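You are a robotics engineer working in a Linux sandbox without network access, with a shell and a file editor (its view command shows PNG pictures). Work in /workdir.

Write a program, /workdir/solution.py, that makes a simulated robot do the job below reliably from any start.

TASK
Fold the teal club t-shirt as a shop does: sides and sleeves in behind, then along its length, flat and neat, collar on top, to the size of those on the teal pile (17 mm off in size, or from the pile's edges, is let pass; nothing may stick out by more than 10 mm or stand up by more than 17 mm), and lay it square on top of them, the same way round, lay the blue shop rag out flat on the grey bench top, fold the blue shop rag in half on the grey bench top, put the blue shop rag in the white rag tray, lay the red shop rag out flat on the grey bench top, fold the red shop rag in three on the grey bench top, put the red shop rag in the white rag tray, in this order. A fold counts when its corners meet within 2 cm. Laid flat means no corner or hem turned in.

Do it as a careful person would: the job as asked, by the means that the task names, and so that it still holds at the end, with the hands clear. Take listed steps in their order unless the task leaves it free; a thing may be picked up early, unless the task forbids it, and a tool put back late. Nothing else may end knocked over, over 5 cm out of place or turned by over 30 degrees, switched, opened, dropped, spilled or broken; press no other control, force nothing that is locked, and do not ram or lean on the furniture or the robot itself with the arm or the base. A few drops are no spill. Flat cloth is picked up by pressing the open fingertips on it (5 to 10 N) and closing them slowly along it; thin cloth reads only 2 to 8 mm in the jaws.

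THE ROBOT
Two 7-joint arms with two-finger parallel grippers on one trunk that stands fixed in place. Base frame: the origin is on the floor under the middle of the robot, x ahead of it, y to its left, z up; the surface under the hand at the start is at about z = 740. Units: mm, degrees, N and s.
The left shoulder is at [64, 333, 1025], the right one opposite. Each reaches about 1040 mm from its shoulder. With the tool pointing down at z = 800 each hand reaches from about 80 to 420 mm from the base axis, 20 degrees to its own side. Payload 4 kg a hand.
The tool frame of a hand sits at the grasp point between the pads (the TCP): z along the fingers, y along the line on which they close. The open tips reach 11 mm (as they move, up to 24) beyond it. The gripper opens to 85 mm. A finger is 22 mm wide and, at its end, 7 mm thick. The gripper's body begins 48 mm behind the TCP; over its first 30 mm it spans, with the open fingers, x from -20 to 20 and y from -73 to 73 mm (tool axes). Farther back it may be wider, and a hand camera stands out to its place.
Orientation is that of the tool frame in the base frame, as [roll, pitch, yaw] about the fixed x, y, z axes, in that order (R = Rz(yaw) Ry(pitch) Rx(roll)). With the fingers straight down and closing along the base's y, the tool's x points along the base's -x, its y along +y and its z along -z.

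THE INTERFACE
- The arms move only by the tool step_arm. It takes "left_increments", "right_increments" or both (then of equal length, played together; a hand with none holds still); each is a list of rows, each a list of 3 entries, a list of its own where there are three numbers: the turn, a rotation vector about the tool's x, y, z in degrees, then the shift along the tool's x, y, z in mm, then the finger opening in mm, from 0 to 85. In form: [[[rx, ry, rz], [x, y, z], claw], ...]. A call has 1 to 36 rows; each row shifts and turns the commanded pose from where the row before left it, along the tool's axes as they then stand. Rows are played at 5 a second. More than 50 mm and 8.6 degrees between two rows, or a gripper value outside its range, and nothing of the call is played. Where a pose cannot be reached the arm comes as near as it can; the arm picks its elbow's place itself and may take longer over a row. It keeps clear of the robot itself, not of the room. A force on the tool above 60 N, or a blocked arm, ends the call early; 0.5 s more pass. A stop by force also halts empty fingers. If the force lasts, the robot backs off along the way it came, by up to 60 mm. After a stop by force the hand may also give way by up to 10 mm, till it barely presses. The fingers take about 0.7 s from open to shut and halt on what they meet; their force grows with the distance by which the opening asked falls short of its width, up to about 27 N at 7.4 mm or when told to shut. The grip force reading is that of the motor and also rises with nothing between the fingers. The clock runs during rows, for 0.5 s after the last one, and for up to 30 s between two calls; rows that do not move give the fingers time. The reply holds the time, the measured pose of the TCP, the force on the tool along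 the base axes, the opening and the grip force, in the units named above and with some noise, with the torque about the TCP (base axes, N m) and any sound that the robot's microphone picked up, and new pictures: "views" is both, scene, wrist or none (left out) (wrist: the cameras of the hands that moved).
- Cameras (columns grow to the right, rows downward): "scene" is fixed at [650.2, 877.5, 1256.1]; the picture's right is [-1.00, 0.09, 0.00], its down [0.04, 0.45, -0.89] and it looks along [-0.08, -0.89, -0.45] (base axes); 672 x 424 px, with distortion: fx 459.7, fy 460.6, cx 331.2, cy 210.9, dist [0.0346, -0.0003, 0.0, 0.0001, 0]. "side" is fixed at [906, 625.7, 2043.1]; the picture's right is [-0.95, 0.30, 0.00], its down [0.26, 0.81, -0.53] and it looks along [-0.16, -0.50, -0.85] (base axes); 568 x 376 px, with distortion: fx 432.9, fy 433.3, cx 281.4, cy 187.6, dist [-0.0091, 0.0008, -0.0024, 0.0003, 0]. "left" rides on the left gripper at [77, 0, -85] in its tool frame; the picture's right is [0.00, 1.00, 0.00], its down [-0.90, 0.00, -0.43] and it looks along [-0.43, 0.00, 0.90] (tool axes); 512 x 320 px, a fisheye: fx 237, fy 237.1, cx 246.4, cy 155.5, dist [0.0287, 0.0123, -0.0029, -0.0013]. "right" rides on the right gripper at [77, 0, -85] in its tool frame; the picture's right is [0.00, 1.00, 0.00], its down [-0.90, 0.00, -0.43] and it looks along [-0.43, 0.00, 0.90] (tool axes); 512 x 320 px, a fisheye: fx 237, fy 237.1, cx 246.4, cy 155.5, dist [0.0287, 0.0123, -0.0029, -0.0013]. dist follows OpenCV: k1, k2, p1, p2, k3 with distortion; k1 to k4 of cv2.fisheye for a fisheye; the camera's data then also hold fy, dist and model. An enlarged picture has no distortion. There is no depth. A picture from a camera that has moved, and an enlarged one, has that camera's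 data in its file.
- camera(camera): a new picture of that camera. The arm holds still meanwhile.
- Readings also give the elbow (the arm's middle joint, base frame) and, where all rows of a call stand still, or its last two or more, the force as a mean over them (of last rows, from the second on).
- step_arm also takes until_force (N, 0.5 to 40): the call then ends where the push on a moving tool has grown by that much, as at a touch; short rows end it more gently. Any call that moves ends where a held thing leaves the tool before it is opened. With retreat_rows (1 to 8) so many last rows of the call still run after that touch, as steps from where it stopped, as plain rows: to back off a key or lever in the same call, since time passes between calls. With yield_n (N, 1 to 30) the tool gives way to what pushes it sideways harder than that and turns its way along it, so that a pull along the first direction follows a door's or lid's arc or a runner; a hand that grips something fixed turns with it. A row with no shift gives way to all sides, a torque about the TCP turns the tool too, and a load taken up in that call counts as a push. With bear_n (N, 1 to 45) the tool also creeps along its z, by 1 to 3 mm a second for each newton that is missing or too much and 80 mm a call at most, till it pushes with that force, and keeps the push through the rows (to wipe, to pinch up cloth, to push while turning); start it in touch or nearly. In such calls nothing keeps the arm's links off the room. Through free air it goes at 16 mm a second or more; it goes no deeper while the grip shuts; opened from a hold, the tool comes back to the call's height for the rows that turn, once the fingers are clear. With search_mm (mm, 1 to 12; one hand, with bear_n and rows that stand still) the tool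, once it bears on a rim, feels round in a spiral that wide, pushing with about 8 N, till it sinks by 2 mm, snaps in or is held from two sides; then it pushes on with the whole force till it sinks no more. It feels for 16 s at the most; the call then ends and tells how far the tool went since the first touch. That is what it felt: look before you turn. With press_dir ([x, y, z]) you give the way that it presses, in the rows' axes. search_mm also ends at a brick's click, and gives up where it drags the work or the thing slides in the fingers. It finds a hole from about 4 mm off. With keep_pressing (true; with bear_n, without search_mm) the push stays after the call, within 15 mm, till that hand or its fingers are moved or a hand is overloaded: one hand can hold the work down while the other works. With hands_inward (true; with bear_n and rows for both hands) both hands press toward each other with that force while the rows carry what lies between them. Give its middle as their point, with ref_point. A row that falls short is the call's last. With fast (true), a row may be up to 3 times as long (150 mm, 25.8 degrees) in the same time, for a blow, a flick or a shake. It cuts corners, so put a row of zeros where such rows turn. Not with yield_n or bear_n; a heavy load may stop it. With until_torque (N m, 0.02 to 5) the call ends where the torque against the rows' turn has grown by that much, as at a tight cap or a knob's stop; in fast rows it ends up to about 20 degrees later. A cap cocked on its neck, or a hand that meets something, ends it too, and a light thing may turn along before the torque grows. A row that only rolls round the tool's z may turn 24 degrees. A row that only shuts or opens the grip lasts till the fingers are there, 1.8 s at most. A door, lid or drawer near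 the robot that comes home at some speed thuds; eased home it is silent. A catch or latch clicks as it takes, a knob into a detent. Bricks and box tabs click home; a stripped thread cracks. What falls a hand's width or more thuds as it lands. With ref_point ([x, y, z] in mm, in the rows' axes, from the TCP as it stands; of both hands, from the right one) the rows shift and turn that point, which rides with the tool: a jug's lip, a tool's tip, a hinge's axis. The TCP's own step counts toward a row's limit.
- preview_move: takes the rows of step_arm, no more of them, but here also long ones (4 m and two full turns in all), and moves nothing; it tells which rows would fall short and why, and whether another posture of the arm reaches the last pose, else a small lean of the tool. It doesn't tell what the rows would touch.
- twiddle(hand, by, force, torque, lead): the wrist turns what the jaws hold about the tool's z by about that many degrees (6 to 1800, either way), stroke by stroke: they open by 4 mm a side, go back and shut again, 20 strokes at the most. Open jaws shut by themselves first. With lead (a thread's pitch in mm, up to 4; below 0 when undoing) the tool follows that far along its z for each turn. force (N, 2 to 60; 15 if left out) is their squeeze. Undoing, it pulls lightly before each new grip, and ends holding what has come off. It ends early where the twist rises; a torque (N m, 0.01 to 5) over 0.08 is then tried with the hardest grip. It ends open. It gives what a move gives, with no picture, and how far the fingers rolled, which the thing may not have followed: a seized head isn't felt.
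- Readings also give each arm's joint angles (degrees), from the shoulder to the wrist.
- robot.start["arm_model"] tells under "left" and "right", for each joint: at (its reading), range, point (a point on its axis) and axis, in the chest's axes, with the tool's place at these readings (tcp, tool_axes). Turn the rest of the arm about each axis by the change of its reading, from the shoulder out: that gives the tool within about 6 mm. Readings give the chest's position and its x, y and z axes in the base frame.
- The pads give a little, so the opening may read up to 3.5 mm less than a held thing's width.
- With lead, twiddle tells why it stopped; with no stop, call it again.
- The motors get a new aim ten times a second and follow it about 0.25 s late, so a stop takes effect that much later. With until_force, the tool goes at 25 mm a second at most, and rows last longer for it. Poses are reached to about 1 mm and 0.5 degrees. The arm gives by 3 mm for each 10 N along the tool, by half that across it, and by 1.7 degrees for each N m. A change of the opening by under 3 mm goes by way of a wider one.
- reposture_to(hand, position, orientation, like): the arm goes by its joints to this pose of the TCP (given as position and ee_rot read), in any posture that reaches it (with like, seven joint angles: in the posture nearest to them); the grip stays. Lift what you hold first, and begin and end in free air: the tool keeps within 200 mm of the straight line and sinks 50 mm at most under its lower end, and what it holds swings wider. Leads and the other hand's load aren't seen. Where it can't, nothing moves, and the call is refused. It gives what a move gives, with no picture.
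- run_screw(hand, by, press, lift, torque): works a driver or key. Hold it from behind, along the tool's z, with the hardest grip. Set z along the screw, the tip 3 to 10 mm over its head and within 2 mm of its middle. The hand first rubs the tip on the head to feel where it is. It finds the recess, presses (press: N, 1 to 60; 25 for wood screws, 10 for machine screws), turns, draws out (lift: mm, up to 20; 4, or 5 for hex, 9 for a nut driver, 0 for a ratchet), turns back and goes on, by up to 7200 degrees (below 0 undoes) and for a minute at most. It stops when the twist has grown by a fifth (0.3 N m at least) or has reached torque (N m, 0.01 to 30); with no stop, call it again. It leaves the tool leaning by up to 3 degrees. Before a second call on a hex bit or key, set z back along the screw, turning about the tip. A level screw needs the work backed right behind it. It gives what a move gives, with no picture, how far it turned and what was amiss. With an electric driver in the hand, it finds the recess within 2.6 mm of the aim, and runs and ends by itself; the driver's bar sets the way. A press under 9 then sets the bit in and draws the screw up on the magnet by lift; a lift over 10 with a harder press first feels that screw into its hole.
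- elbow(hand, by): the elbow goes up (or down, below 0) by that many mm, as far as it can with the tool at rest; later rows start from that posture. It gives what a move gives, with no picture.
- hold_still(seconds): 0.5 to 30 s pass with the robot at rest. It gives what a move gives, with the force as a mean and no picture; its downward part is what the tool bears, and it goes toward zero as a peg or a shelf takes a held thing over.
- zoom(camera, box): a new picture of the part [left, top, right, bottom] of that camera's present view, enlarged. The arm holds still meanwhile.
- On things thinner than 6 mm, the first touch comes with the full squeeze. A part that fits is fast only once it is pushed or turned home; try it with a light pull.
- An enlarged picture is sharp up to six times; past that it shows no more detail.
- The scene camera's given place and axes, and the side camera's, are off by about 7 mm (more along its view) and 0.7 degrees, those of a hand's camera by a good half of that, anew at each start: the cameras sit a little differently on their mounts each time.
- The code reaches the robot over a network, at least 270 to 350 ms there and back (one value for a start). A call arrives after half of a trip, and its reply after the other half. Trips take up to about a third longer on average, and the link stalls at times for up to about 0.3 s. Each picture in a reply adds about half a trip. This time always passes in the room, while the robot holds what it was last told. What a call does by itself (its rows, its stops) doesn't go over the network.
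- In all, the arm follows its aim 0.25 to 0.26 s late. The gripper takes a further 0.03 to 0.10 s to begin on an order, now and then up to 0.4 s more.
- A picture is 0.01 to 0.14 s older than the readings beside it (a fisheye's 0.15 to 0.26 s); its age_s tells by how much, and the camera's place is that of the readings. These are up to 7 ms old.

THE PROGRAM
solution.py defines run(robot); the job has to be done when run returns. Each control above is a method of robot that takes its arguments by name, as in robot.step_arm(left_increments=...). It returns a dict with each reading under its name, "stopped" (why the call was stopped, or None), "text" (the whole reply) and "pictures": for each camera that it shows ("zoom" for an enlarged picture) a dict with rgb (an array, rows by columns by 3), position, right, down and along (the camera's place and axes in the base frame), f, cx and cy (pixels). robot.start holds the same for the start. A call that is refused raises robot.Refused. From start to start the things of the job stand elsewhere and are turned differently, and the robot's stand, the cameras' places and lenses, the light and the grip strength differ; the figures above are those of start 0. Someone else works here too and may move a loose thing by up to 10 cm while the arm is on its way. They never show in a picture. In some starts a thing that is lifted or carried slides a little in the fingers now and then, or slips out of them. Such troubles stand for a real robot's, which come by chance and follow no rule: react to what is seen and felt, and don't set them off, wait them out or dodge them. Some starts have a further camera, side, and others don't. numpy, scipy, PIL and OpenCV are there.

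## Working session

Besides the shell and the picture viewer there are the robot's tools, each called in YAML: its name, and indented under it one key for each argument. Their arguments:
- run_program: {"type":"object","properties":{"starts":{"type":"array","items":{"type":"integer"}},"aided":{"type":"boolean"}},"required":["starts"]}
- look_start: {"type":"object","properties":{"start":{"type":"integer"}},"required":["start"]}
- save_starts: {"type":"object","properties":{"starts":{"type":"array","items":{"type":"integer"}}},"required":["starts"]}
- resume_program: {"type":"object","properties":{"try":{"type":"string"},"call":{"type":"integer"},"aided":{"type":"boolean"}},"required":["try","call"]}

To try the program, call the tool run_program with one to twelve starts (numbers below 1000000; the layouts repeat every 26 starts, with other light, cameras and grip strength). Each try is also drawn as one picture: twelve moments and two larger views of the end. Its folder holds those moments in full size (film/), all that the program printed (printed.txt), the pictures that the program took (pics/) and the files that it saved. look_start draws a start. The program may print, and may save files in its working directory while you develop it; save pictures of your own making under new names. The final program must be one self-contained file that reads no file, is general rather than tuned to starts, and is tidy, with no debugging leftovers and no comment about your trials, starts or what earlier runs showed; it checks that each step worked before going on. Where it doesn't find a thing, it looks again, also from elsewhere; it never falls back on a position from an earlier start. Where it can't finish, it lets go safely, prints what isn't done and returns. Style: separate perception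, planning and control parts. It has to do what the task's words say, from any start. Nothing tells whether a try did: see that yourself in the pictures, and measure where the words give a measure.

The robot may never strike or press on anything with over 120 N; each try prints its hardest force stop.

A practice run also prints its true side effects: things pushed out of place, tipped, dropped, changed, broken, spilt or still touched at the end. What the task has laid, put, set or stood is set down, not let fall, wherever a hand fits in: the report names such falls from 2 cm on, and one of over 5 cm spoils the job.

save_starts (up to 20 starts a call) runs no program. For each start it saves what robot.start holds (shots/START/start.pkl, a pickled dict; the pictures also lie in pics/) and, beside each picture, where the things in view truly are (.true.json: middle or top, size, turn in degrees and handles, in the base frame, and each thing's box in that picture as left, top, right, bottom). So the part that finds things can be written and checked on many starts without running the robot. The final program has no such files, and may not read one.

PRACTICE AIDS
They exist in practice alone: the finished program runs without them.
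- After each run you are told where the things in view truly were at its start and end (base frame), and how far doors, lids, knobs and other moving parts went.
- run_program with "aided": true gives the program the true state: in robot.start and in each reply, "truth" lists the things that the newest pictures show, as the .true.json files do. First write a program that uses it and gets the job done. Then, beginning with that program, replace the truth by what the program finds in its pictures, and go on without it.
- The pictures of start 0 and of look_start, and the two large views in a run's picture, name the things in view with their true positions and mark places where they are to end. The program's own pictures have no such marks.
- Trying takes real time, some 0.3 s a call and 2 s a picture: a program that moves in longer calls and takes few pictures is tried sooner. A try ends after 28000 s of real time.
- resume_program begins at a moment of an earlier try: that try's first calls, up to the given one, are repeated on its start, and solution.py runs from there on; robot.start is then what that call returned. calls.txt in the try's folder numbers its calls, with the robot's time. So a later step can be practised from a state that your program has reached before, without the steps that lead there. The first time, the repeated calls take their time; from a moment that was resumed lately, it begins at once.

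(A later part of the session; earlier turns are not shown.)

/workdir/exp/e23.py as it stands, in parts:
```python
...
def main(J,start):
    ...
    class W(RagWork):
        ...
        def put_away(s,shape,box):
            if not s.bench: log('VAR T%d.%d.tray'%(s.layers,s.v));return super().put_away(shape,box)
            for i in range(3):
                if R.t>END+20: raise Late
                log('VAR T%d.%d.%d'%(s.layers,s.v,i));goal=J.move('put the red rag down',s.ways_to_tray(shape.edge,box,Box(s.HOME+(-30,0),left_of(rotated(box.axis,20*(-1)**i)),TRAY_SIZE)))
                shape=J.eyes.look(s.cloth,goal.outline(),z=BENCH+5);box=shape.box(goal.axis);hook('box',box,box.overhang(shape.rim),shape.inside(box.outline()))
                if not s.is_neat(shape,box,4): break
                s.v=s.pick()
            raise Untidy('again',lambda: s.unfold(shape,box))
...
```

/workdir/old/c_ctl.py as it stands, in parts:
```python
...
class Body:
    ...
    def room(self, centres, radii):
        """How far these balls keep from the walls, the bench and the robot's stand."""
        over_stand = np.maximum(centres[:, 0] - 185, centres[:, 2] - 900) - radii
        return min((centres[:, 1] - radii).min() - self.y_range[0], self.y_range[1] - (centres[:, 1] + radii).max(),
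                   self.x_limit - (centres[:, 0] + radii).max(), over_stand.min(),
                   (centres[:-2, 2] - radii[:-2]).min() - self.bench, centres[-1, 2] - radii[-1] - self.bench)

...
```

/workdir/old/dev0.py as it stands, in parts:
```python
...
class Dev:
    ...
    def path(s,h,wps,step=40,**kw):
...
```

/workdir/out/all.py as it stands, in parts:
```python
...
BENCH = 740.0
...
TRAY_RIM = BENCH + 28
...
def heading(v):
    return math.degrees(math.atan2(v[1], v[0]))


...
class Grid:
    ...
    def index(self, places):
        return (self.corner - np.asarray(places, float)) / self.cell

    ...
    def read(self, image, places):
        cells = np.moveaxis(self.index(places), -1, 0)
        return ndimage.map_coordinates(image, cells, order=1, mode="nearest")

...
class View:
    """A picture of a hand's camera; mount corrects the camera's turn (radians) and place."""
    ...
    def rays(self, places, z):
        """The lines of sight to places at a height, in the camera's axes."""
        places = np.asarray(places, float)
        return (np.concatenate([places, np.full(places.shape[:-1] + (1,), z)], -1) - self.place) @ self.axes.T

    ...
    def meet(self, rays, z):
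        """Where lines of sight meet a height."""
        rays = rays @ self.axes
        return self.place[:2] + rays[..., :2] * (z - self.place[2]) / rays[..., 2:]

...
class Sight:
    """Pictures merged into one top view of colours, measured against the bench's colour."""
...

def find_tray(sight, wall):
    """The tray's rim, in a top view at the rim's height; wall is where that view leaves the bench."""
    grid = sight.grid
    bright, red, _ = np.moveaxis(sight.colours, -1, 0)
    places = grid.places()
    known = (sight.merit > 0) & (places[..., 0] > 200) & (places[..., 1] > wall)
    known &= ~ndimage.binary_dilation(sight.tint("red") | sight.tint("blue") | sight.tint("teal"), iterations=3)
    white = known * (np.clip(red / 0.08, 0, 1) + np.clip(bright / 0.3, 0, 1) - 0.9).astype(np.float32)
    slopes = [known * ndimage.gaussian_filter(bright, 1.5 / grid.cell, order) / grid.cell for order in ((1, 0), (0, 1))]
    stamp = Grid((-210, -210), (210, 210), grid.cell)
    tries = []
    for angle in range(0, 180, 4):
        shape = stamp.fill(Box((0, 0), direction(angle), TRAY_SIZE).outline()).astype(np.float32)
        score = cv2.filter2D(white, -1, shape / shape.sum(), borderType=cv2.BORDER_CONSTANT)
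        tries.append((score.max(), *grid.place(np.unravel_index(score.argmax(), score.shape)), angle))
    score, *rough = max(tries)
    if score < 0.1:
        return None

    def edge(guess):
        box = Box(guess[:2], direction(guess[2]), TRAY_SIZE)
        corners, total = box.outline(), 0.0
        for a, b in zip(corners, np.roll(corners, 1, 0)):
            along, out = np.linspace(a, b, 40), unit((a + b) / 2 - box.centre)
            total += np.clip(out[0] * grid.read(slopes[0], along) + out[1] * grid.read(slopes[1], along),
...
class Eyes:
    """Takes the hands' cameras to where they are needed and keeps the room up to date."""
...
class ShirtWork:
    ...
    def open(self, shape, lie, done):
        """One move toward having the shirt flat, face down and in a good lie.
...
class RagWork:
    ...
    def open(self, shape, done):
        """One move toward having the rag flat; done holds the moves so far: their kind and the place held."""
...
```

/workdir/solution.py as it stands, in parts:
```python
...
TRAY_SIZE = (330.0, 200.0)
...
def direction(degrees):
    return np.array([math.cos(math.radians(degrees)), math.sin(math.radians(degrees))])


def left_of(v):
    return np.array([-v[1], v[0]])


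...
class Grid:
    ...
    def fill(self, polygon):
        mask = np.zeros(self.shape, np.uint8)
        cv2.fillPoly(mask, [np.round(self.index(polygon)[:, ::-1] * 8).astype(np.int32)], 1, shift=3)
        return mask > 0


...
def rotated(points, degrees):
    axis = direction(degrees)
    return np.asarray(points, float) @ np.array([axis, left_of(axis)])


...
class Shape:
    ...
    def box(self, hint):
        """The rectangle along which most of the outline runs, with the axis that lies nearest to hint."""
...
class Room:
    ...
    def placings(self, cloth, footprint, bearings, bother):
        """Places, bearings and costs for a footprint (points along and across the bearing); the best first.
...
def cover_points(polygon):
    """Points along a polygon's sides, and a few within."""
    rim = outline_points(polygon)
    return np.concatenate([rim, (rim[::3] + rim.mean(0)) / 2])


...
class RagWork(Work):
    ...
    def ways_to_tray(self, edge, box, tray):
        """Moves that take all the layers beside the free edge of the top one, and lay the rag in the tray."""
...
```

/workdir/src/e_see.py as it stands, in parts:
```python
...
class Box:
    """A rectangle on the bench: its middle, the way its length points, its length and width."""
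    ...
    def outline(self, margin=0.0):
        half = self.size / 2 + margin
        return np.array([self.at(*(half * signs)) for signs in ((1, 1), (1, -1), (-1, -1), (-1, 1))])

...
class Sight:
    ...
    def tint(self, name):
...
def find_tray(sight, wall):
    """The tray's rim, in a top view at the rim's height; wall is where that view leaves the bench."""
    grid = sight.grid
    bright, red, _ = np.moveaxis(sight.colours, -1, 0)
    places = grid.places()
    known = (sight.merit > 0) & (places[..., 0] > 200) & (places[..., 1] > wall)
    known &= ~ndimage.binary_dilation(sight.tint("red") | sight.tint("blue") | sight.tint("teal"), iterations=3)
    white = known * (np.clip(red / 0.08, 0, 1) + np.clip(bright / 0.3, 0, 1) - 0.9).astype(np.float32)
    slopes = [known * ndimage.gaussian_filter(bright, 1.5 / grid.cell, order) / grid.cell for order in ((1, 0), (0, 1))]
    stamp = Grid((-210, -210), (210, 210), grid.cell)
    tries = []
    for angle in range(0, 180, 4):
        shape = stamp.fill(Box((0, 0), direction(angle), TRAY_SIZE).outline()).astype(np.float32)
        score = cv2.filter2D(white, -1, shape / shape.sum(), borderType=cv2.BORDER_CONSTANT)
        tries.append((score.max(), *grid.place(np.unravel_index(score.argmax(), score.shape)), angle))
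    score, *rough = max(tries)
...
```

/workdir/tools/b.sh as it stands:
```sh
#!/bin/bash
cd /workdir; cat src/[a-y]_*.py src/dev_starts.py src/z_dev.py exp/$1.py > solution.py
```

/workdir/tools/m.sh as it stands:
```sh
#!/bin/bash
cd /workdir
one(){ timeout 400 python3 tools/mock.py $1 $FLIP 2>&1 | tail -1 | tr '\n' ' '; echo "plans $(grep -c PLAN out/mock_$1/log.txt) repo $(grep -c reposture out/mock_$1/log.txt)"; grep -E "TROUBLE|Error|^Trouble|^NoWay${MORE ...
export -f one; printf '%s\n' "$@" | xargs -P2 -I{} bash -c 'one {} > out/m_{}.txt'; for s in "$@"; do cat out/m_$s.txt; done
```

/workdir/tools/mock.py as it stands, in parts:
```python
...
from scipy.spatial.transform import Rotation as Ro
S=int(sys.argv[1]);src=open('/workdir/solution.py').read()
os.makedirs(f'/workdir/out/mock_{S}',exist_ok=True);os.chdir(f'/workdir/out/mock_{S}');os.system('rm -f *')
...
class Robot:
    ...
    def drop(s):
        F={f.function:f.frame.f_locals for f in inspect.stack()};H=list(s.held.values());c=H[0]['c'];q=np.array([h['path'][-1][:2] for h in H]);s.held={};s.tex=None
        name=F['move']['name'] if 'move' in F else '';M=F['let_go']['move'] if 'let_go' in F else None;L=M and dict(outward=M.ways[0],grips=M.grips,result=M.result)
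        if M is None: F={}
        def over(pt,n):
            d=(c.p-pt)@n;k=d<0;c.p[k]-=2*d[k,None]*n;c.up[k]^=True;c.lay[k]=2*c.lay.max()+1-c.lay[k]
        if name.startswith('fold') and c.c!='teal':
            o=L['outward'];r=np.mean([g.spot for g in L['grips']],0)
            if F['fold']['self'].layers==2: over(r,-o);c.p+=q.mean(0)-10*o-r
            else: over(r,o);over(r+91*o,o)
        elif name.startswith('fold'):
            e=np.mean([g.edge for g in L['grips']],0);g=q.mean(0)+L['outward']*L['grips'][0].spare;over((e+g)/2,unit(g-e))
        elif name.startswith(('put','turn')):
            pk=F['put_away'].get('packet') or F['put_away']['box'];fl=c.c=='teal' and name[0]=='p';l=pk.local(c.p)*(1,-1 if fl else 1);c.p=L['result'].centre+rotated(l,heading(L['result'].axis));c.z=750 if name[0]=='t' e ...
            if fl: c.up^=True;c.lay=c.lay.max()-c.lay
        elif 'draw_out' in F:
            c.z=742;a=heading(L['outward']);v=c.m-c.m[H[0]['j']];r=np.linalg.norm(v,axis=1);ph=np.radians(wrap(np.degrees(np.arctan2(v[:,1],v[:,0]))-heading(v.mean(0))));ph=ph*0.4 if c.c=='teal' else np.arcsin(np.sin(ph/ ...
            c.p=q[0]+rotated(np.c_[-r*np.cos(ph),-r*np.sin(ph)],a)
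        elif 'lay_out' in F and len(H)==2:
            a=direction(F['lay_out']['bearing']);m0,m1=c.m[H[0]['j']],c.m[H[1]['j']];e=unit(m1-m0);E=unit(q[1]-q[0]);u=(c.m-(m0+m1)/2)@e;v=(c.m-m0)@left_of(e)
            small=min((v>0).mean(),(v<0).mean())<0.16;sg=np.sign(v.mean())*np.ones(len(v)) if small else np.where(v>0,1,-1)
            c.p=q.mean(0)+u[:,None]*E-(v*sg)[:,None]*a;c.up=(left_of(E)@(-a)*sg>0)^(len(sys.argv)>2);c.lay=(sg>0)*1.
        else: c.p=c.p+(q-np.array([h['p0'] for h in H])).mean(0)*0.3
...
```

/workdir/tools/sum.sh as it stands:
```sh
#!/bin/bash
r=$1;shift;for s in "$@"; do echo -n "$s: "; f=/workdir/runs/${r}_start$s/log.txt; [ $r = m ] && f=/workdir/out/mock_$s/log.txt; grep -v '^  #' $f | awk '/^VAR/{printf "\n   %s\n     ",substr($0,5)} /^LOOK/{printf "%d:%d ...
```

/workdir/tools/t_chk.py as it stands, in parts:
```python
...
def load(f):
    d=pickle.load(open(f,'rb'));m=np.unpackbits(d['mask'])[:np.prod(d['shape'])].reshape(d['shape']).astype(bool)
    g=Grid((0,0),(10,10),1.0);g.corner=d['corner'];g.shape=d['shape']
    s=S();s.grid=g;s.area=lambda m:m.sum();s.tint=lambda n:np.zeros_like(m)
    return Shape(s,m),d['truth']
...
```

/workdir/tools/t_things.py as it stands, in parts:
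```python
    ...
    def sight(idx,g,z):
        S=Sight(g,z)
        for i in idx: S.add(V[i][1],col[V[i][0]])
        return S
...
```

```bash
cd /workdir; sed -i "s#src=open('/workdir/solution.py').read()#src=open(os.environ.get('SOL','/workdir/solution.py')).read()#" tools/mock.py; cp solution.py out/full.py; tools/b.sh e23; tools/m.sh 1 14; tools/sum.sh m 1 14; ls runs/039_start8/pics | tail -8; cat tools/load.py; sed -n '/^class View/,/^def log_colours/p' src/d_cam.py | head -70
```

```text
start 1 sim 188 s, real 10 s plans 6 repo 2
KeyError: "local variable ''self'' is not defined"
start 14 sim 175 s, real 10 s plans 6 repo 0
KeyError: "local variable ''self'' is not defined"
1: 1:13 draw 2:32 3:25 draw 4:57 5:32 draw 6:35 slant 7:49 hem 8:74 FLAT 
   F2.0
     fold CRASH 
14: 1:13 draw 2:32 3:25 draw 4:57 5:32 draw 6:35 slant 7:52 hem 8:74 FLAT 
   F2.0
     fold CRASH 
112_left.json
112_left.png
113_zoom.json
113_zoom.png
122_left.json
122_left.png
123_zoom.json
123_zoom.png
import glob,pickle,sys,os
import numpy as np
np.set_printoptions(precision=1,suppress=True,linewidth=170)
def load(g,upto='z'):
    src=''.join(open(f).read() for f in sorted(glob.glob('/workdir/src/[a-z]_*.py')) if os.path.basename(f)[0]<=upto)
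    open('/workdir/out/all.py','w').write(src)
    exec(compile(src,'/workdir/out/all.py','exec'),g)
class View:
    """A picture of a hand's camera; mount corrects the camera's turn (radians) and place."""

    FINGER = np.array([[x, y, z] for x in (-12, 12) for y, z in ((40, 11), (51, 11), (39, -25), (80, -25), (80, -70))])
    PALM = np.array([[x, y, z] for x in (-22, 30) for y in (-80, 80) for z in (-44, -80)])

    def __init__(self, picture, mount=np.zeros(6), bench_colour=(0.0, 0.0)):
        self.rgb, self.bench_colour = picture["rgb"], bench_colour
        self.given_axes = np.array([picture["right"], picture["down"], picture["along"]], float)
        self.given_place = np.array(picture["position"], float)
        self.focal = np.array([picture["f"], picture.get("fy", picture["f"])], float)
        self.middle = np.array([picture["cx"], picture["cy"]], float)
        self.bend = np.array(picture["dist"], float) if picture.get("model") == "fisheye" else None
        self.clear = self.clear_of_fingers()
        self.correct(mount)

    def from_pose(self, pose):
        """The view that the camera will have at a pose of its hand."""
        view, axes = copy.copy(self), tool_axes(pose)
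        view.axes, view.place = CAMERA_AXES @ axes.T, pose[:3] + axes @ CAMERA_ON_TOOL
        return view

    def correct(self, mount):
        self.axes = Rotation.from_rotvec(mount[:3]).as_matrix() @ self.given_axes
        self.place = self.given_place + mount[3:] @ self.given_axes

    def pixels(self, rays):
        across = np.hypot(rays[..., 0], rays[..., 1]) + 1e-9
        angle = np.arctan2(across, rays[..., 2])
        if self.bend is None:
            radius = np.tan(np.minimum(angle, 1.3))
        else:
            radius = angle * np.polyval([*self.bend[::-1], 1], np.minimum(angle, 1.3) ** 2)
        return rays[..., :2] * (radius / across)[..., None] * self.focal + self.middle

    def rays(self, places, z):
        """The lines of sight to places at a height, in the camera's axes."""
        places = np.asarray(places, float)
        return (np.concatenate([places, np.full(places.shape[:-1] + (1,), z)], -1) - self.place) @ self.axes.T

    def project(self, places, z):
        return self.pixels(self.rays(places, z))

    def meet(self, rays, z):
        """Where lines of sight meet a height."""
        rays = rays @ self.axes
        return self.place[:2] + rays[..., :2] * (z - self.place[2]) / rays[..., 2:]

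    def clear_of_fingers(self):
        """The pixels that the open fingers do not hide."""
        mask = np.ones(self.rgb.shape[:2], np.uint8)
        for part in (self.FINGER, self.FINGER * (1, -1, 1), self.PALM):
            rays = (part - CAMERA_ON_TOOL) @ CAMERA_AXES.T
            outline = np.concatenate([a + (rays - a) * t for a in rays for t in (0, 0.25, 0.5)])
            spots = np.clip(self.pixels(outline), -4000, 4000).astype(np.int32)
            cv2.fillConvexPoly(mask, cv2.convexHull(spots), 0)
        return mask

    def sees(self, places, z):
        rays = self.rays(places, z)
        spots = np.moveaxis(self.pixels(rays)[..., ::-1], -1, 0)
        return (ndimage.map_coordinates(self.clear, spots, order=0) > 0) & (
            rays[..., 2] > 0.52 * np.linalg.norm(rays, axis=-1))

    def top(self, grid, z):
        """The picture as seen from straight above, and where it holds anything."""
        places = grid.places()
        spots = self.project(places, z).astype(np.float32)
        return cv2.remap(self.rgb, spots, None, cv2.INTER_CUBIC, borderMode=cv2.BORDER_REPLICATE), self.sees(places, z)
```

```bash
cd /workdir; sed -i "s/F\['fold'\]\['self'\].layers/F['do']['self'].layers/; s/pk=F\['put_away'\].get('packet') or F\['put_away'\]\['box'\]/pk=F['put_away'].get('packet') or F['put_away']['box']/" tools/mock.py; tools/m.sh 1 14; tools/sum.sh m 1 14; ls runs/038_start8/pics | grep png; cat > tools/t_tray.py <<'E'
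import sys,json;sys.path.insert(0,'tools');from load import load;load(globals())
src=open('out/all.py').read();a=src.index('def find_tray');b=src.index('# ====',a);exec(src[a:b].replace("    if score < 0.1:","    print('score',score)\n    if score < 0.1:"))
d=pickle.load(open('out/survey_s8.pkl','rb'));print(d['tray'],d['lr'])
for f in sys.argv[1:]:
    p=json.load(open(f[:-3]+'json'));p=p.get('camera',p) if isinstance(p.get('camera'),dict) else p;p['rgb']=cv2.imread(f)[...,::-1].copy();h='left' if 'left' in f else 'right'
    v=View(p,d['m'][h],d['c'][h]);wall=v.meet(v.rays((400.0,d['lr'][1]),BENCH),TRAY_RIM)[1]
    t=find_tray(Sight(Eyes.WHOLE,TRAY_RIM,[v]),wall);print(f,t and (t.centre,heading(t.axis)))
E
python3 tools/t_tray.py runs/038_start8/pics/*right.png
```

```text
start 1 sim 1033 s, real 46 s plans 35 repo 12
TROUBLE the blue rag does not lie neatly in the tray
TROUBLE the blue rag does not lie neatly in the tray
TROUBLE the blue rag does not lie neatly in the tray
start 14 sim 1004 s, real 46 s plans 34 repo 10
TROUBLE the hands cannot put the red rag down
TROUBLE the hands cannot put the red rag down
TROUBLE the hands cannot put the red rag down
TROUBLE the hands cannot put the red rag down
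TROUBLE the hands cannot put the red rag down
TROUBLE the hands cannot put the red rag down
1: 1:13 draw 2:32 3:25 draw 4:57 5:32 draw 6:35 slant 7:49 hem 8:74 FLAT 
   F2.0
     fold 9:36 
   T2.2.tray
     put 10:37 11:13 draw 12:32 slant 13:51 hem 14:73 FLAT 
   F3.1
     fold 15:24 
   T3.1.tray
     put 16:24 17:24 undo 18:26 19:21 ![the blue rag does not lie neatly in the tray] undo 20:22 draw 21:35 slant 22:49 hem 23:73 FLAT 
   F2.0
     fold 24:37 
   T2.0.tray
     put 25:5 ![the blue rag does not lie neatly in the tray] undo 26:21 draw 27:35 slant 28:49 hem 29:74 FLAT 
   F2.0
     fold 30:37 
   T2.1.tray
     put 31:5 ![the blue rag does not lie neatly in the tray] undo 32:21 draw 33:35 slant 34:49 hem 35:74 FLAT 
   F2.0
     fold 36:37 
   T2.2.tray
     put 37:5 38:25 hem 39:52 hem 40:78 FLAT 
   F3.1
     fold 41:26 
   T3.2.0
     put 42:26 
14: 1:13 draw 2:32 3:25 draw 4:57 5:32 draw 6:35 slant 7:52 hem 8:74 FLAT 
   F2.0
     fold 9:37 
   T2.1.tray
     put 10:37 11:13 draw 12:32 slant 13:51 hem 14:74 FLAT 
   F3.1
     fold 15:24 
   T3.1.tray
     put 16:24 17:24 undo 18:15 19:37 20:15 draw 21:14 draw 22:35 slant 23:53 hem 24:74 FLAT 
   F3.1
     fold 25:24 
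   T3.2.0
     ![the hands cannot put the red rag down] 26:24 hem 27:50 hem 28:74 FLAT 
   F3.1
     fold 29:24 
   T3.0.0
     ![the hands cannot put the red rag down] 30:24 hem 31:50 hem 32:74 FLAT 
   F3.1
     fold 33:24 
   T3.1.0
     ![the hands cannot put the red rag down] 34:24 hem 35:52 hem 36:56 hem 37:59 part 38:73 FLAT 
   F3.1
     fold 39:24 
   T3.2.0
     ![the hands cannot put the red rag down] 40:24 hem 41:74 FLAT 
   F3.1
     fold 42:24 
   T3.0.0
     ![the hands cannot put the red rag down] 43:24 hem 44:50 hem 45:74 FLAT 
   F3.1
     fold 46:24 
   T3.1.0
     ![the hands cannot put the red rag down] 47:24 
099_zoom.png
101_left.png
102_zoom.png
106_right.png
107_left.png
109_right.png
110_left.png
112_right.png
113_left.png
116_left.png
117_zoom.png
119_right.png
130_right.png
132_right.png
133_zoom.png
(array([ 327., -212.]), array([0., 1.]), array([330., 200.])) (np.float64(710.0), np.float64(-529.0))
score 0.006889332
runs/038_start8/pics/106_right.png None
score 0.060287047
runs/038_start8/pics/109_right.png None
score 0.22668594
runs/038_start8/pics/112_right.png (array([ 324., -212.]), 85.8)
score 0.838342
runs/038_start8/pics/119_right.png (array([ 327., -213.]), 87.6)
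score 0.24248062
runs/038_start8/pics/130_right.png (array([ 327., -213.]), 87.2)
score 0.25253367
runs/038_start8/pics/132_right.png (array([ 328., -213.]), 87.3)
```

```bash
cd /workdir; python3 - <<'E'
def sub(f,a,b):
    s=open(f).read();assert a in s,(f,a);open(f,'w').write(s.replace(a,b,1))
sub('exp/e23.py',"s.ways_to_tray(shape.edge,box,Box(s.HOME+(-30,0),left_of(rotated(box.axis,20*(-1)**i)),TRAY_SIZE)))","(m for p,b,_ in itertools.islice(J.room.placings('red',cover_points(Box((0,0),(1,0),(230,370)).outline()),[heading(box.axis)+15*(-1)**i],lambda P,b:0.3*np.linalg.norm(P-s.HOME,axis=1)),5) for m in itertools.islice(s.ways_to_tray(shape.edge,box,Box(p,direction(b+90),TRAY_SIZE)),1)))")
sub('src/e_see.py','''    known &= ~ndimage.binary_dilation(sight.tint("red") | sight.tint("blue") | sight.tint("teal"), iterations=3)
''','''    covered = ndimage.binary_dilation(sight.tint("red") | sight.tint("blue") | sight.tint("teal"), iterations=3)
    known &= ~covered
''')
sub('src/e_see.py','''    if score < 0.1:
''','''    if score < 0.1 * max(1 - covered[grid.fill(Box(rough[:2], direction(rough[2]), TRAY_SIZE).outline())].mean(), 0.4):
''')
E
tools/b.sh e24; cp solution.py out/full.py; tools/b.sh e23; tools/m.sh 14 8; tools/sum.sh m 14 8 | tail -22; (SOL=/workdir/out/full.py nohup tools/m.sh $(seq 0 25) > out/mockall.txt 2>&1 &)
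```

```text
start 14 sim 990 s, real 41 s plans 35 repo 10
TROUBLE again
TROUBLE again
TROUBLE again
start 8 sim 1004 s, real 41 s plans 35 repo 10
TROUBLE again
TROUBLE again
TROUBLE again
TROUBLE again
   T2.0.0
     put 29:39 
   T2.1.1
     put 30:39 
   T2.2.2
     put 31:39 ![again] unfold 32:78 FLAT 
   F2.0
     fold 33:39 
   T2.1.0
     put 34:39 
   T2.2.1
     put 35:39 
   T2.0.2
     put 36:39 ![again] unfold 37:78 FLAT 
   F2.0
     fold 38:40 
   T2.2.0
     put 39:39 
   T2.0.1
     put 40:39 
   T2.1.2
     put 41:39 ![again] unfold 42:78 FLAT 
```

run_program:
  starts: [0,1,2,3,5,7,8,9,11,14,15,19]
  aided: true

```text
start 0: the program ran to its end; ended at 995 s after 329 calls; force stops 0; side effects: none; picture: runs/043_start0/film.png
truly, at the start (base frame, mm): teal club t-shirt middle [408.0, 25.0, 772.0], its own corners (two of the hem, then the upper outer ends) [[396.0, 103.0, 741.0], [411.0, 32.0, 741.0], [314.0, -33.0, 741.0], [479.0, 86.0, 741.0]], the middle of its top edge [393.0, -61.0, 745.0], 21% lying open; blue shop rag middle [627.0, 401.0, 756.0], its own corners [[677.0, 325.0, 741.0], [665.0, 438.0, 741.0], [523.0, 416.0, 741.0], [551.0, 303.0, 741.0]], 31% lying open; grey bench top top [610.0, -10.0, 740.0], turned -90.0 degrees; white rag tray top [341.0, -432.0, 744.0], turned -89.0 degrees; red shop rag middle [587.0, -444.0, 761.0], its own corners [[574.0, -444.0, 741.0], [520.0, -406.0, 761.0], [517.0, -448.0, 768.0], [705.0, -503.0, 752.0]], 22% lying open; white rag tray middle [341.0, -432.0, 754.0], turned -89.0 degrees
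truly, at the end (base frame, mm): teal club t-shirt middle [347.0, -262.0, 773.0], its own corners (two of the hem, then the upper outer ends) [[401.0, -250.0, 747.0], [359.0, -323.0, 768.0], [298.0, -186.0, 773.0], [391.0, -267.0, 761.0]], the middle of its top edge [364.0, -313.0, 805.0], 18% lying open; blue shop rag middle [349.0, -415.0, 756.0], its own corners [[396.0, -308.0, 817.0], [423.0, -524.0, 745.0], [392.0, -542.0, 745.0], [381.0, -313.0, 747.0]], 42% lying open; grey bench top top [610.0, -10.0, 740.0], turned -90.0 degrees; white rag tray top [350.0, -415.0, 744.0], turned -91.0 degrees; red shop rag middle [535.0, 26.0, 742.0], its own corners [[410.0, 167.0, 743.0], [410.0, -86.0, 741.0], [663.0, -120.0, 749.0], [666.0, 152.0, 760.0]], 99% lying open; white rag tray middle [350.0, -415.0, 754.0], turned -91.0 degrees

start 1: the program ran to its end; ended at 887 s after 287 calls; force stops 0; side effects: none; picture: runs/043_start1/film.png
truly, at the start (base frame, mm): teal club t-shirt middle [425.0, 122.0, 772.0], its own corners (two of the hem, then the upper outer ends) [[420.0, 201.0, 741.0], [429.0, 129.0, 741.0], [327.0, 72.0, 741.0], [502.0, 178.0, 741.0]], the middle of its top edge [403.0, 38.0, 745.0], 20% lying open; blue shop rag middle [637.0, 501.0, 773.0], its own corners [[694.0, 435.0, 766.0], [668.0, 539.0, 741.0], [542.0, 518.0, 782.0], [592.0, 403.0, 742.0]], 32% lying open; grey bench top top [610.0, 90.0, 740.0], turned -90.0 degrees; white rag tray top [335.0, -296.0, 744.0], turned -86.0 degrees; red shop rag middle [587.0, -344.0, 761.0], its own corners [[575.0, -344.0, 741.0], [520.0, -306.0, 761.0], [517.0, -348.0, 768.0], [706.0, -402.0, 752.0]], 22% lying open; white rag tray middle [335.0, -296.0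, 754.0], turned -86.0 degrees
truly, at the end (base frame, mm): teal club t-shirt middle [818.0, 48.0, 754.0], its own corners (two of the hem, then the upper outer ends) [[824.0, 84.0, 744.0], [761.0, -162.0, 742.0], [824.0, -133.0, 748.0], [858.0, 249.0, 741.0]], the middle of its top edge [887.0, 21.0, 742.0], 40% lying open; blue shop rag middle [357.0, -314.0, 746.0], its own corners [[427.0, -451.0, 748.0], [438.0, -425.0, 745.0], [413.0, -184.0, 747.0], [417.0, -183.0, 748.0]], 51% lying open; grey bench top top [610.0, 90.0, 740.0], turned -90.0 degrees; white rag tray top [335.0, -296.0, 744.0], turned -86.0 degrees; red shop rag middle [338.0, -300.0, 752.0], its own corners [[385.0, -438.0, 773.0], [343.0, -422.0, 747.0], [299.0, -168.0, 757.0], [385.0, -172.0, 751.0]], 34% lying open; white rag tray middle [335.0, -296.0, 754.0], turned -86.0 degrees; folded club t-shirt middle [505.0, 532.0, 771.0], turned -82.0 degrees; folded club t-shirt middle [517.0, 541.0, 750.0], turned -85.0 degrees

start 2: the program ran to its end; ended at 973 s after 314 calls; force stops 0; side effects: none; picture: runs/043_start2/film.png
truly, at the start (base frame, mm): teal club t-shirt middle [433.0, 114.0, 772.0], its own corners (two of the hem, then the upper outer ends) [[422.0, 192.0, 741.0], [436.0, 121.0, 741.0], [338.0, 57.0, 741.0], [505.0, 174.0, 741.0]], the middle of its top edge [417.0, 28.0, 745.0], 20% lying open; blue shop rag middle [627.0, 501.0, 756.0], its own corners [[677.0, 425.0, 741.0], [665.0, 538.0, 741.0], [523.0, 516.0, 741.0], [551.0, 403.0, 741.0]], 31% lying open; grey bench top top [610.0, 90.0, 740.0], turned -90.0 degrees; white rag tray top [324.0, -340.0, 744.0], turned -93.0 degrees; red shop rag middle [587.0, -344.0, 761.0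], its own corners [[574.0, -344.0, 741.0], [520.0, -306.0, 761.0], [517.0, -348.0, 768.0], [705.0, -403.0, 752.0]], 22% lying open; white rag tray middle [324.0, -340.0, 754.0], turned -93.0 degrees
truly, at the end (base frame, mm): teal club t-shirt middle [808.0, 10.0, 752.0], its own corners (two of the hem, then the upper outer ends) [[901.0, -5.0, 742.0], [725.0, -32.0, 742.0], [818.0, -183.0, 746.0], [849.0, 238.0, 753.0]], the middle of its top edge [797.0, 6.0, 752.0], 41% lying open; blue shop rag middle [339.0, -331.0, 747.0], its own corners [[379.0, -476.0, 745.0], [361.0, -473.0, 749.0], [421.0, -212.0, 745.0], [422.0, -213.0, 748.0]], 49% lying open; grey bench top top [610.0, 90.0, 740.0], turned -90.0 degrees; white rag tray top [324.0, -340.0, 744.0], turned -93.0 degrees; red shop rag middle [624.0, 50.0, 747.0], its own corners [[579.0, 138.0, 754.0], [518.0, 96.0, 762.0], [656.0, -87.0, 742.0], [654.0, -65.0, 754.0]], 37% lying open; white rag tray middle [324.0, -340.0, 754.0], turned -93.0 degrees

start 3: the program ran to its end; ended at 1055 s after 363 calls; force stops 0; side effects: none; picture: runs/043_start3/film.png
truly, at the start (base frame, mm): teal club t-shirt middle [436.0, 49.0, 772.0], its own corners (two of the hem, then the upper outer ends) [[433.0, 128.0, 741.0], [440.0, 56.0, 741.0], [337.0, 1.0, 741.0], [514.0, 102.0, 741.0]], the middle of its top edge [412.0, -35.0, 745.0], 20% lying open; blue shop rag middle [634.0, 394.0, 762.0], its own corners [[681.0, 325.0, 743.0], [665.0, 438.0, 741.0], [538.0, 431.0, 794.0], [563.0, 297.0, 741.0]], 27% lying open; grey bench top top [610.0, -10.0, 740.0], turned -90.0 degrees; white rag tray top [334.0, -434.0, 744.0], turned -95.0 degrees; red shop rag middle [587.0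, -444.0, 761.0], its own corners [[574.0, -444.0, 741.0], [520.0, -406.0, 761.0], [517.0, -448.0, 768.0], [705.0, -503.0, 752.0]], 22% lying open; white rag tray middle [334.0, -434.0, 754.0], turned -95.0 degrees
truly, at the end (base frame, mm): teal club t-shirt middle [798.0, -85.0, 752.0], its own corners (two of the hem, then the upper outer ends) [[890.0, -90.0, 742.0], [717.0, -123.0, 741.0], [781.0, -226.0, 745.0], [841.0, 145.0, 747.0]], the middle of its top edge [788.0, -97.0, 752.0], 39% lying open; blue shop rag middle [371.0, -441.0, 746.0], its own corners [[414.0, -586.0, 747.0], [385.0, -564.0, 745.0], [448.0, -313.0, 745.0], [450.0, -322.0, 745.0]], 51% lying open; grey bench top top [610.0, -10.0, 740.0], turned -90.0 degrees; white rag tray top [349.0, -433.0, 744.0], turned -99.0 degrees; red shop rag middle [350.0, -422.0, 752.0], its own corners [[374.0, -562.0, 752.0], [395.0, -306.0, 792.0], [384.0, -305.0, 747.0], [288.0, -541.0, 746.0]], 37% lying open; white rag tray middle [349.0, -433.0, 754.0], turned -99.0 degrees; folded club t-shirt middle [452.0, 399.0, 771.0], turned -98.0 degrees; folded club t-shirt middle [462.0, 396.0, 750.0], turned -101.0 degrees

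start 5: the program ran to its end; ended at 994 s after 294 calls; force stops 0; side effects: none; picture: runs/043_start5/film.png
truly, at the start (base frame, mm): teal club t-shirt middle [407.0, 43.0, 772.0], its own corners (two of the hem, then the upper outer ends) [[400.0, 122.0, 741.0], [411.0, 50.0, 741.0], [310.0, -9.0, 741.0], [483.0, 100.0, 741.0]], the middle of its top edge [387.0, -41.0, 745.0], 21% lying open; blue shop rag middle [629.0, 398.0, 758.0], its own corners [[679.0, 325.0, 741.0], [665.0, 438.0, 741.0], [529.0, 420.0, 758.0], [556.0, 297.0, 741.0]], 29% lying open; grey bench top top [610.0, -10.0, 740.0], turned -90.0 degrees; white rag tray top [321.0, -431.0, 744.0], turned -89.0 degrees; red shop rag middle [587.0, -444.0, 761.0], its own corners [[574.0, -444.0, 741.0], [520.0, -406.0, 761.0], [517.0, -448.0, 768.0], [705.0, -503.0, 752.0]], 22% lying open; white rag tray middle [321.0, -431.0, 754.0], turned -89.0 degrees
truly, at the end (base frame, mm): teal club t-shirt middle [809.0, -83.0, 755.0], its own corners (two of the hem, then the upper outer ends) [[885.0, -123.0, 745.0], [727.0, -120.0, 741.0], [781.0, -186.0, 741.0], [848.0, 145.0, 743.0]], the middle of its top edge [802.0, -96.0, 756.0], 36% lying open; blue shop rag middle [308.0, -422.0, 750.0], its own corners [[371.0, -542.0, 752.0], [394.0, -543.0, 745.0], [387.0, -275.0, 745.0], [333.0, -357.0, 745.0]], 52% lying open; grey bench top top [610.0, -10.0, 740.0], turned -90.0 degrees; white rag tray top [322.0, -410.0, 744.0], turned -89.0 degrees; red shop rag middle [623.0, 51.0, 747.0], its own corners [[508.0, 65.0, 748.0], [530.0, 119.0, 751.0], [688.0, -73.0, 758.0], [655.0, -78.0, 742.0]], 41% lying open; white rag tray middle [322.0, -410.0, 754.0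], turned -89.0 degrees

start 7: the program ran to its end; ended at 1025 s after 347 calls; force stops 0; side effects: none; picture: runs/043_start7/film.png
truly, at the start (base frame, mm): teal club t-shirt middle [444.0, 90.0, 772.0], its own corners (two of the hem, then the upper outer ends) [[439.0, 169.0, 741.0], [448.0, 97.0, 741.0], [346.0, 40.0, 741.0], [521.0, 146.0, 741.0]], the middle of its top edge [423.0, 6.0, 745.0], 20% lying open; blue shop rag middle [627.0, 451.0, 756.0], its own corners [[677.0, 375.0, 741.0], [665.0, 488.0, 741.0], [523.0, 466.0, 741.0], [551.0, 353.0, 741.0]], 31% lying open; grey bench top top [610.0, 40.0, 740.0], turned -90.0 degrees; white rag tray top [320.0, -361.0, 744.0], turned -90.0 degrees; red shop rag middle [587.0, -394.0, 761.0], its own corners [[574.0, -394.0, 741.0], [520.0, -356.0, 761.0], [517.0, -398.0, 768.0], [705.0, -453.0, 752.0]], 22% lying open; white rag tray middle [320.0, -361.0, 754.0], turned -90.0 degrees
truly, at the end (base frame, mm): teal club t-shirt middle [350.0, -380.0, 759.0], its own corners (two of the hem, then the upper outer ends) [[375.0, -200.0, 746.0], [407.0, -392.0, 766.0], [392.0, -481.0, 747.0], [402.0, -185.0, 781.0]], the middle of its top edge [254.0, -366.0, 746.0], 30% lying open; blue shop rag middle [314.0, -340.0, 770.0], its own corners [[397.0, -484.0, 782.0], [396.0, -229.0, 770.0], [382.0, -229.0, 765.0], [268.0, -330.0, 751.0]], 48% lying open; grey bench top top [610.0, 40.0, 740.0], turned -90.0 degrees; white rag tray top [320.0, -361.0, 744.0], turned -90.0 degrees; red shop rag middle [574.0, 90.0, 741.0], its own corners [[444.0, 230.0, 742.0], [434.0, -39.0, 741.0], [702.0, -52.0, 741.0], [690.0, 207.0, 741.0]], 100% lying open; white rag tray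 middle [320.0, -361.0, 754.0], turned -90.0 degrees

start 8: the program ran to its end; ended at 975 s after 302 calls; force stops 0; side effects: none; picture: runs/043_start8/film.png
truly, at the start (base frame, mm): teal club t-shirt middle [430.0, 137.0, 772.0], its own corners (two of the hem, then the upper outer ends) [[428.0, 216.0, 741.0], [434.0, 144.0, 741.0], [330.0, 91.0, 741.0], [509.0, 189.0, 741.0]], the middle of its top edge [405.0, 54.0, 745.0], 21% lying open; blue shop rag middle [636.0, 497.0, 765.0], its own corners [[679.0, 426.0, 741.0], [665.0, 538.0, 741.0], [529.0, 528.0, 786.0], [575.0, 391.0, 750.0]], 27% lying open; grey bench top top [610.0, 90.0, 740.0], turned -90.0 degrees; white rag tray top [328.0, -214.0, 744.0], turned 87.0 degrees; red shop rag middle [587.0, -344.0, 761.0], its own corners [[575.0, -344.0, 741.0], [520.0, -306.0, 761.0], [517.0, -348.0, 768.0], [706.0, -402.0, 752.0]], 22% lying open; white rag tray middle [328.0, -214.0, 754.0], turned 87.0 degrees
truly, at the end (base frame, mm): teal club t-shirt middle [818.0, 50.0, 754.0], its own corners (two of the hem, then the upper outer ends) [[831.0, 78.0, 748.0], [736.0, -137.0, 742.0], [828.0, -103.0, 758.0], [855.0, 255.0, 750.0]], the middle of its top edge [905.0, 25.0, 745.0], 40% lying open; blue shop rag middle [573.0, -41.0, 756.0], its own corners [[447.0, -20.0, 750.0], [616.0, 29.0, 747.0], [625.0, -110.0, 750.0], [586.0, 13.0, 741.0]], 24% lying open; grey bench top top [610.0, 90.0, 740.0], turned -90.0 degrees; white rag tray top [349.0, -212.0, 744.0], turned 83.0 degrees; red shop rag middle [552.0, 131.0, 748.0], its own corners [[556.0, 127.0, 741.0], [503.0, -26.0, 756.0], [583.0, 193.0, 742.0], [594.0, 306.0, 744.0]], 61% lying open;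 white rag tray middle [349.0, -212.0, 754.0], turned 83.0 degrees

start 9: the program ran to its end; ended at 1053 s after 368 calls; force stops 0; side effects: none; picture: runs/043_start9/film.png
truly, at the start (base frame, mm): teal club t-shirt middle [431.0, 111.0, 772.0], its own corners (two of the hem, then the upper outer ends) [[419.0, 189.0, 741.0], [434.0, 118.0, 741.0], [336.0, 54.0, 741.0], [503.0, 172.0, 741.0]], the middle of its top edge [415.0, 26.0, 745.0], 21% lying open; blue shop rag middle [627.0, 501.0, 756.0], its own corners [[677.0, 425.0, 741.0], [665.0, 538.0, 741.0], [523.0, 516.0, 741.0], [551.0, 403.0, 741.0]], 31% lying open; grey bench top top [610.0, 90.0, 740.0], turned -90.0 degrees; white rag tray top [327.0, -319.0, 744.0], turned -90.0 degrees; red shop rag middle [587.0, -344.0, 761.0], its own corners [[575.0, -344.0, 741.0], [520.0, -306.0, 761.0], [517.0, -348.0, 768.0], [706.0, -402.0, 752.0]], 22% lying open; white rag tray middle [327.0, -319.0, 754.0], turned -90.0 degrees
truly, at the end (base frame, mm): teal club t-shirt middle [818.0, 11.0, 754.0], its own corners (two of the hem, then the upper outer ends) [[886.0, -15.0, 741.0], [714.0, -35.0, 742.0], [818.0, -158.0, 749.0], [857.0, 255.0, 749.0]], the middle of its top edge [814.0, 5.0, 758.0], 39% lying open; blue shop rag middle [326.0, -297.0, 747.0], its own corners [[374.0, -168.0, 757.0], [376.0, -431.0, 756.0], [377.0, -435.0, 759.0], [407.0, -181.0, 756.0]], 50% lying open; grey bench top top [610.0, 90.0, 740.0], turned -90.0 degrees; white rag tray top [327.0, -319.0, 744.0], turned -90.0 degrees; red shop rag middle [322.0, -312.0, 754.0], its own corners [[340.0, -185.0, 750.0], [291.0, -186.0, 767.0], [282.0, -444.0, 761.0], [347.0, -446.0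, 745.0]], 33% lying open; white rag tray middle [327.0, -319.0, 754.0], turned -90.0 degrees; folded club t-shirt middle [390.0, 484.0, 771.0], turned -85.0 degrees; folded club t-shirt middle [402.0, 491.0, 750.0], turned -88.0 degrees

start 11: the program ran to its end; ended at 973 s after 326 calls; force stops 0; side effects: none; picture: runs/043_start11/film.png
truly, at the start (base frame, mm): teal club t-shirt middle [435.0, 107.0, 772.0], its own corners (two of the hem, then the upper outer ends) [[425.0, 185.0, 741.0], [438.0, 114.0, 741.0], [339.0, 51.0, 741.0], [508.0, 167.0, 741.0]], the middle of its top edge [418.0, 22.0, 745.0], 20% lying open; blue shop rag middle [630.0, 498.0, 758.0], its own corners [[680.0, 426.0, 741.0], [665.0, 538.0, 741.0], [529.0, 522.0, 776.0], [560.0, 395.0, 741.0]], 30% lying open; grey bench top top [610.0, 90.0, 740.0], turned -90.0 degrees; white rag tray top [333.0, -304.0, 744.0], turned -87.0 degrees; red shop rag middle [587.0, -344.0, 761.0], its own corners [[575.0, -344.0, 741.0], [520.0, -306.0, 761.0], [517.0, -348.0, 768.0], [706.0, -402.0, 752.0]], 22% lying open; white rag tray middle [333.0, -304.0, 754.0], turned -87.0 degrees
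truly, at the end (base frame, mm): teal club t-shirt middle [549.0, 226.0, 764.0], its own corners (two of the hem, then the upper outer ends) [[538.0, 263.0, 755.0], [475.0, 215.0, 768.0], [474.0, 181.0, 741.0], [400.0, 210.0, 750.0]], the middle of its top edge [520.0, 268.0, 742.0], 23% lying open; blue shop rag middle [337.0, -283.0, 751.0], its own corners [[261.0, -434.0, 753.0], [266.0, -172.0, 765.0], [257.0, -170.0, 745.0], [437.0, -306.0, 779.0]], 54% lying open; grey bench top top [610.0, 90.0, 740.0], turned -90.0 degrees; white rag tray top [332.0, -305.0, 744.0], turned -87.0 degrees; red shop rag middle [503.0, -131.0, 750.0], its own corners [[414.0, -121.0, 745.0], [639.0, -181.0, 741.0], [566.0, -233.0, 742.0], [488.0, -6.0, 741.0]], 41% lying open; white rag tray middle [332.0, -305.0, 754.0], turned -87.0 degrees

start 14: the program ran to its end; ended at 1011 s after 305 calls; force stops 2, the hardest at 60 N; side effects: rag tray was pushed out of place; picture: runs/043_start14/film.png
truly, at the start (base frame, mm): teal club t-shirt middle [459.0, 107.0, 772.0], its own corners (two of the hem, then the upper outer ends) [[455.0, 186.0, 741.0], [463.0, 114.0, 741.0], [361.0, 58.0, 741.0], [536.0, 162.0, 741.0]], the middle of its top edge [437.0, 23.0, 745.0], 21% lying open; blue shop rag middle [632.0, 497.0, 758.0], its own corners [[680.0, 425.0, 742.0], [664.0, 538.0, 741.0], [535.0, 525.0, 776.0], [551.0, 403.0, 741.0]], 29% lying open; grey bench top top [610.0, 90.0, 740.0], turned -90.0 degrees; white rag tray top [413.0, -166.0, 744.0], turned 15.0 degrees; red shop rag middle [587.0, -344.0, 761.0], its own corners [[575.0, -344.0, 741.0], [520.0, -306.0, 761.0], [517.0, -348.0, 768.0], [706.0, -402.0, 752.0]], 22% lying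 open; white rag tray middle [413.0, -166.0, 754.0], turned 15.0 degrees
truly, at the end (base frame, mm): teal club t-shirt middle [917.0, 20.0, 752.0], its own corners (two of the hem, then the upper outer ends) [[1012.0, -27.0, 742.0], [798.0, 16.0, 742.0], [912.0, -68.0, 741.0], [927.0, 252.0, 742.0]], the middle of its top edge [908.0, 17.0, 758.0], 36% lying open; blue shop rag middle [545.0, 35.0, 743.0], its own corners [[676.0, -99.0, 741.0], [681.0, 143.0, 748.0], [415.0, 175.0, 741.0], [410.0, -92.0, 749.0]], 95% lying open; grey bench top top [610.0, 90.0, 740.0], turned -90.0 degrees; white rag tray top [807.0, 12.0, 752.0], turned 89.0 degrees; red shop rag middle [485.0, -291.0, 742.0], its own corners [[615.0, -436.0, 748.0], [342.0, -420.0, 741.0], [363.0, -148.0, 741.0], [622.0, -166.0, 749.0]], 100% lying open; folded club t-shirt middle [421.0, 488.0, 771.0], turned -90.0 degrees; folded club t-shirt middle [431.0, 491.0, 750.0], turned -92.0 degrees

start 15: the program ran to its end; ended at 983 s after 315 calls; force stops 0; side effects: none; picture: runs/043_start15/film.png
truly, at the start (base frame, mm): teal club t-shirt middle [393.0, 112.0, 772.0], its own corners (two of the hem, then the upper outer ends) [[373.0, 189.0, 741.0], [395.0, 119.0, 741.0], [306.0, 44.0, 741.0], [457.0, 181.0, 741.0]], the middle of its top edge [387.0, 25.0, 745.0], 20% lying open; blue shop rag middle [639.0, 495.0, 767.0], its own corners [[680.0, 426.0, 743.0], [665.0, 538.0, 741.0], [528.0, 517.0, 782.0], [576.0, 401.0, 743.0]], 26% lying open; grey bench top top [610.0, 90.0, 740.0], turned -90.0 degrees; white rag tray top [343.0, -280.0, 744.0], turned -90.0 degrees; red shop rag middle [587.0, -344.0, 761.0], its own corners [[575.0, -344.0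, 741.0], [520.0, -306.0, 761.0], [517.0, -348.0, 768.0], [706.0, -402.0, 752.0]], 22% lying open; white rag tray middle [343.0, -280.0, 754.0], turned -90.0 degrees
truly, at the end (base frame, mm): teal club t-shirt middle [814.0, 65.0, 753.0], its own corners (two of the hem, then the upper outer ends) [[808.0, 94.0, 742.0], [755.0, -136.0, 744.0], [806.0, -83.0, 745.0], [852.0, 257.0, 748.0]], the middle of its top edge [897.0, 43.0, 742.0], 41% lying open; blue shop rag middle [349.0, -270.0, 747.0], its own corners [[398.0, -148.0, 776.0], [403.0, -137.0, 750.0], [420.0, -399.0, 746.0], [420.0, -404.0, 747.0]], 51% lying open; grey bench top top [610.0, 90.0, 740.0], turned -90.0 degrees; white rag tray top [343.0, -280.0, 744.0], turned -90.0 degrees; red shop rag middle [547.0, 46.0, 747.0], its own corners [[458.0, -118.0, 741.0], [691.0, 2.0, 751.0], [565.0, 224.0, 760.0], [561.0, -7.0, 744.0]], 64% lying open; white rag tray middle [343.0, -280.0, 754.0], turned -90.0 degrees

start 19: the program ran to its end; ended at 994 s after 327 calls; force stops 0; side effects: none; picture: runs/043_start19/film.png
truly, at the start (base frame, mm): teal club t-shirt middle [409.0, 120.0, 772.0], its own corners (two of the hem, then the upper outer ends) [[398.0, 198.0, 741.0], [412.0, 127.0, 741.0], [314.0, 63.0, 741.0], [481.0, 180.0, 741.0]], the middle of its top edge [392.0, 34.0, 745.0], 21% lying open; blue shop rag middle [630.0, 498.0, 758.0], its own corners [[679.0, 425.0, 742.0], [665.0, 538.0, 741.0], [531.0, 528.0, 759.0], [562.0, 396.0, 741.0]], 29% lying open; grey bench top top [610.0, 90.0, 740.0], turned -90.0 degrees; white rag tray top [340.0, -200.0, 744.0], turned -91.0 degrees; red shop rag middle [587.0, -344.0, 761.0], its own corners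 [[574.0, -344.0, 741.0], [520.0, -306.0, 761.0], [517.0, -348.0, 768.0], [705.0, -403.0, 752.0]], 22% lying open; white rag tray middle [340.0, -200.0, 754.0], turned -91.0 degrees
truly, at the end (base frame, mm): teal club t-shirt middle [541.0, -12.0, 758.0], its own corners (two of the hem, then the upper outer ends) [[626.0, -17.0, 765.0], [508.0, -47.0, 796.0], [517.0, -155.0, 753.0], [530.0, 67.0, 782.0]], the middle of its top edge [564.0, 76.0, 742.0], 29% lying open; blue shop rag middle [336.0, -216.0, 748.0], its own corners [[409.0, -97.0, 762.0], [403.0, -83.0, 745.0], [390.0, -346.0, 749.0], [393.0, -346.0, 751.0]], 49% lying open; grey bench top top [610.0, 90.0, 740.0], turned -90.0 degrees; white rag tray top [341.0, -200.0, 744.0], turned -91.0 degrees; red shop rag middle [604.0, 119.0, 752.0], its own corners [[618.0, 247.0, 744.0], [615.0, 5.0, 784.0], [479.0, 12.0, 793.0], [536.0, 256.0, 749.0]], 64% lying open; white rag tray middle [341.0, -200.0, 754.0], turned -91.0 degrees
```

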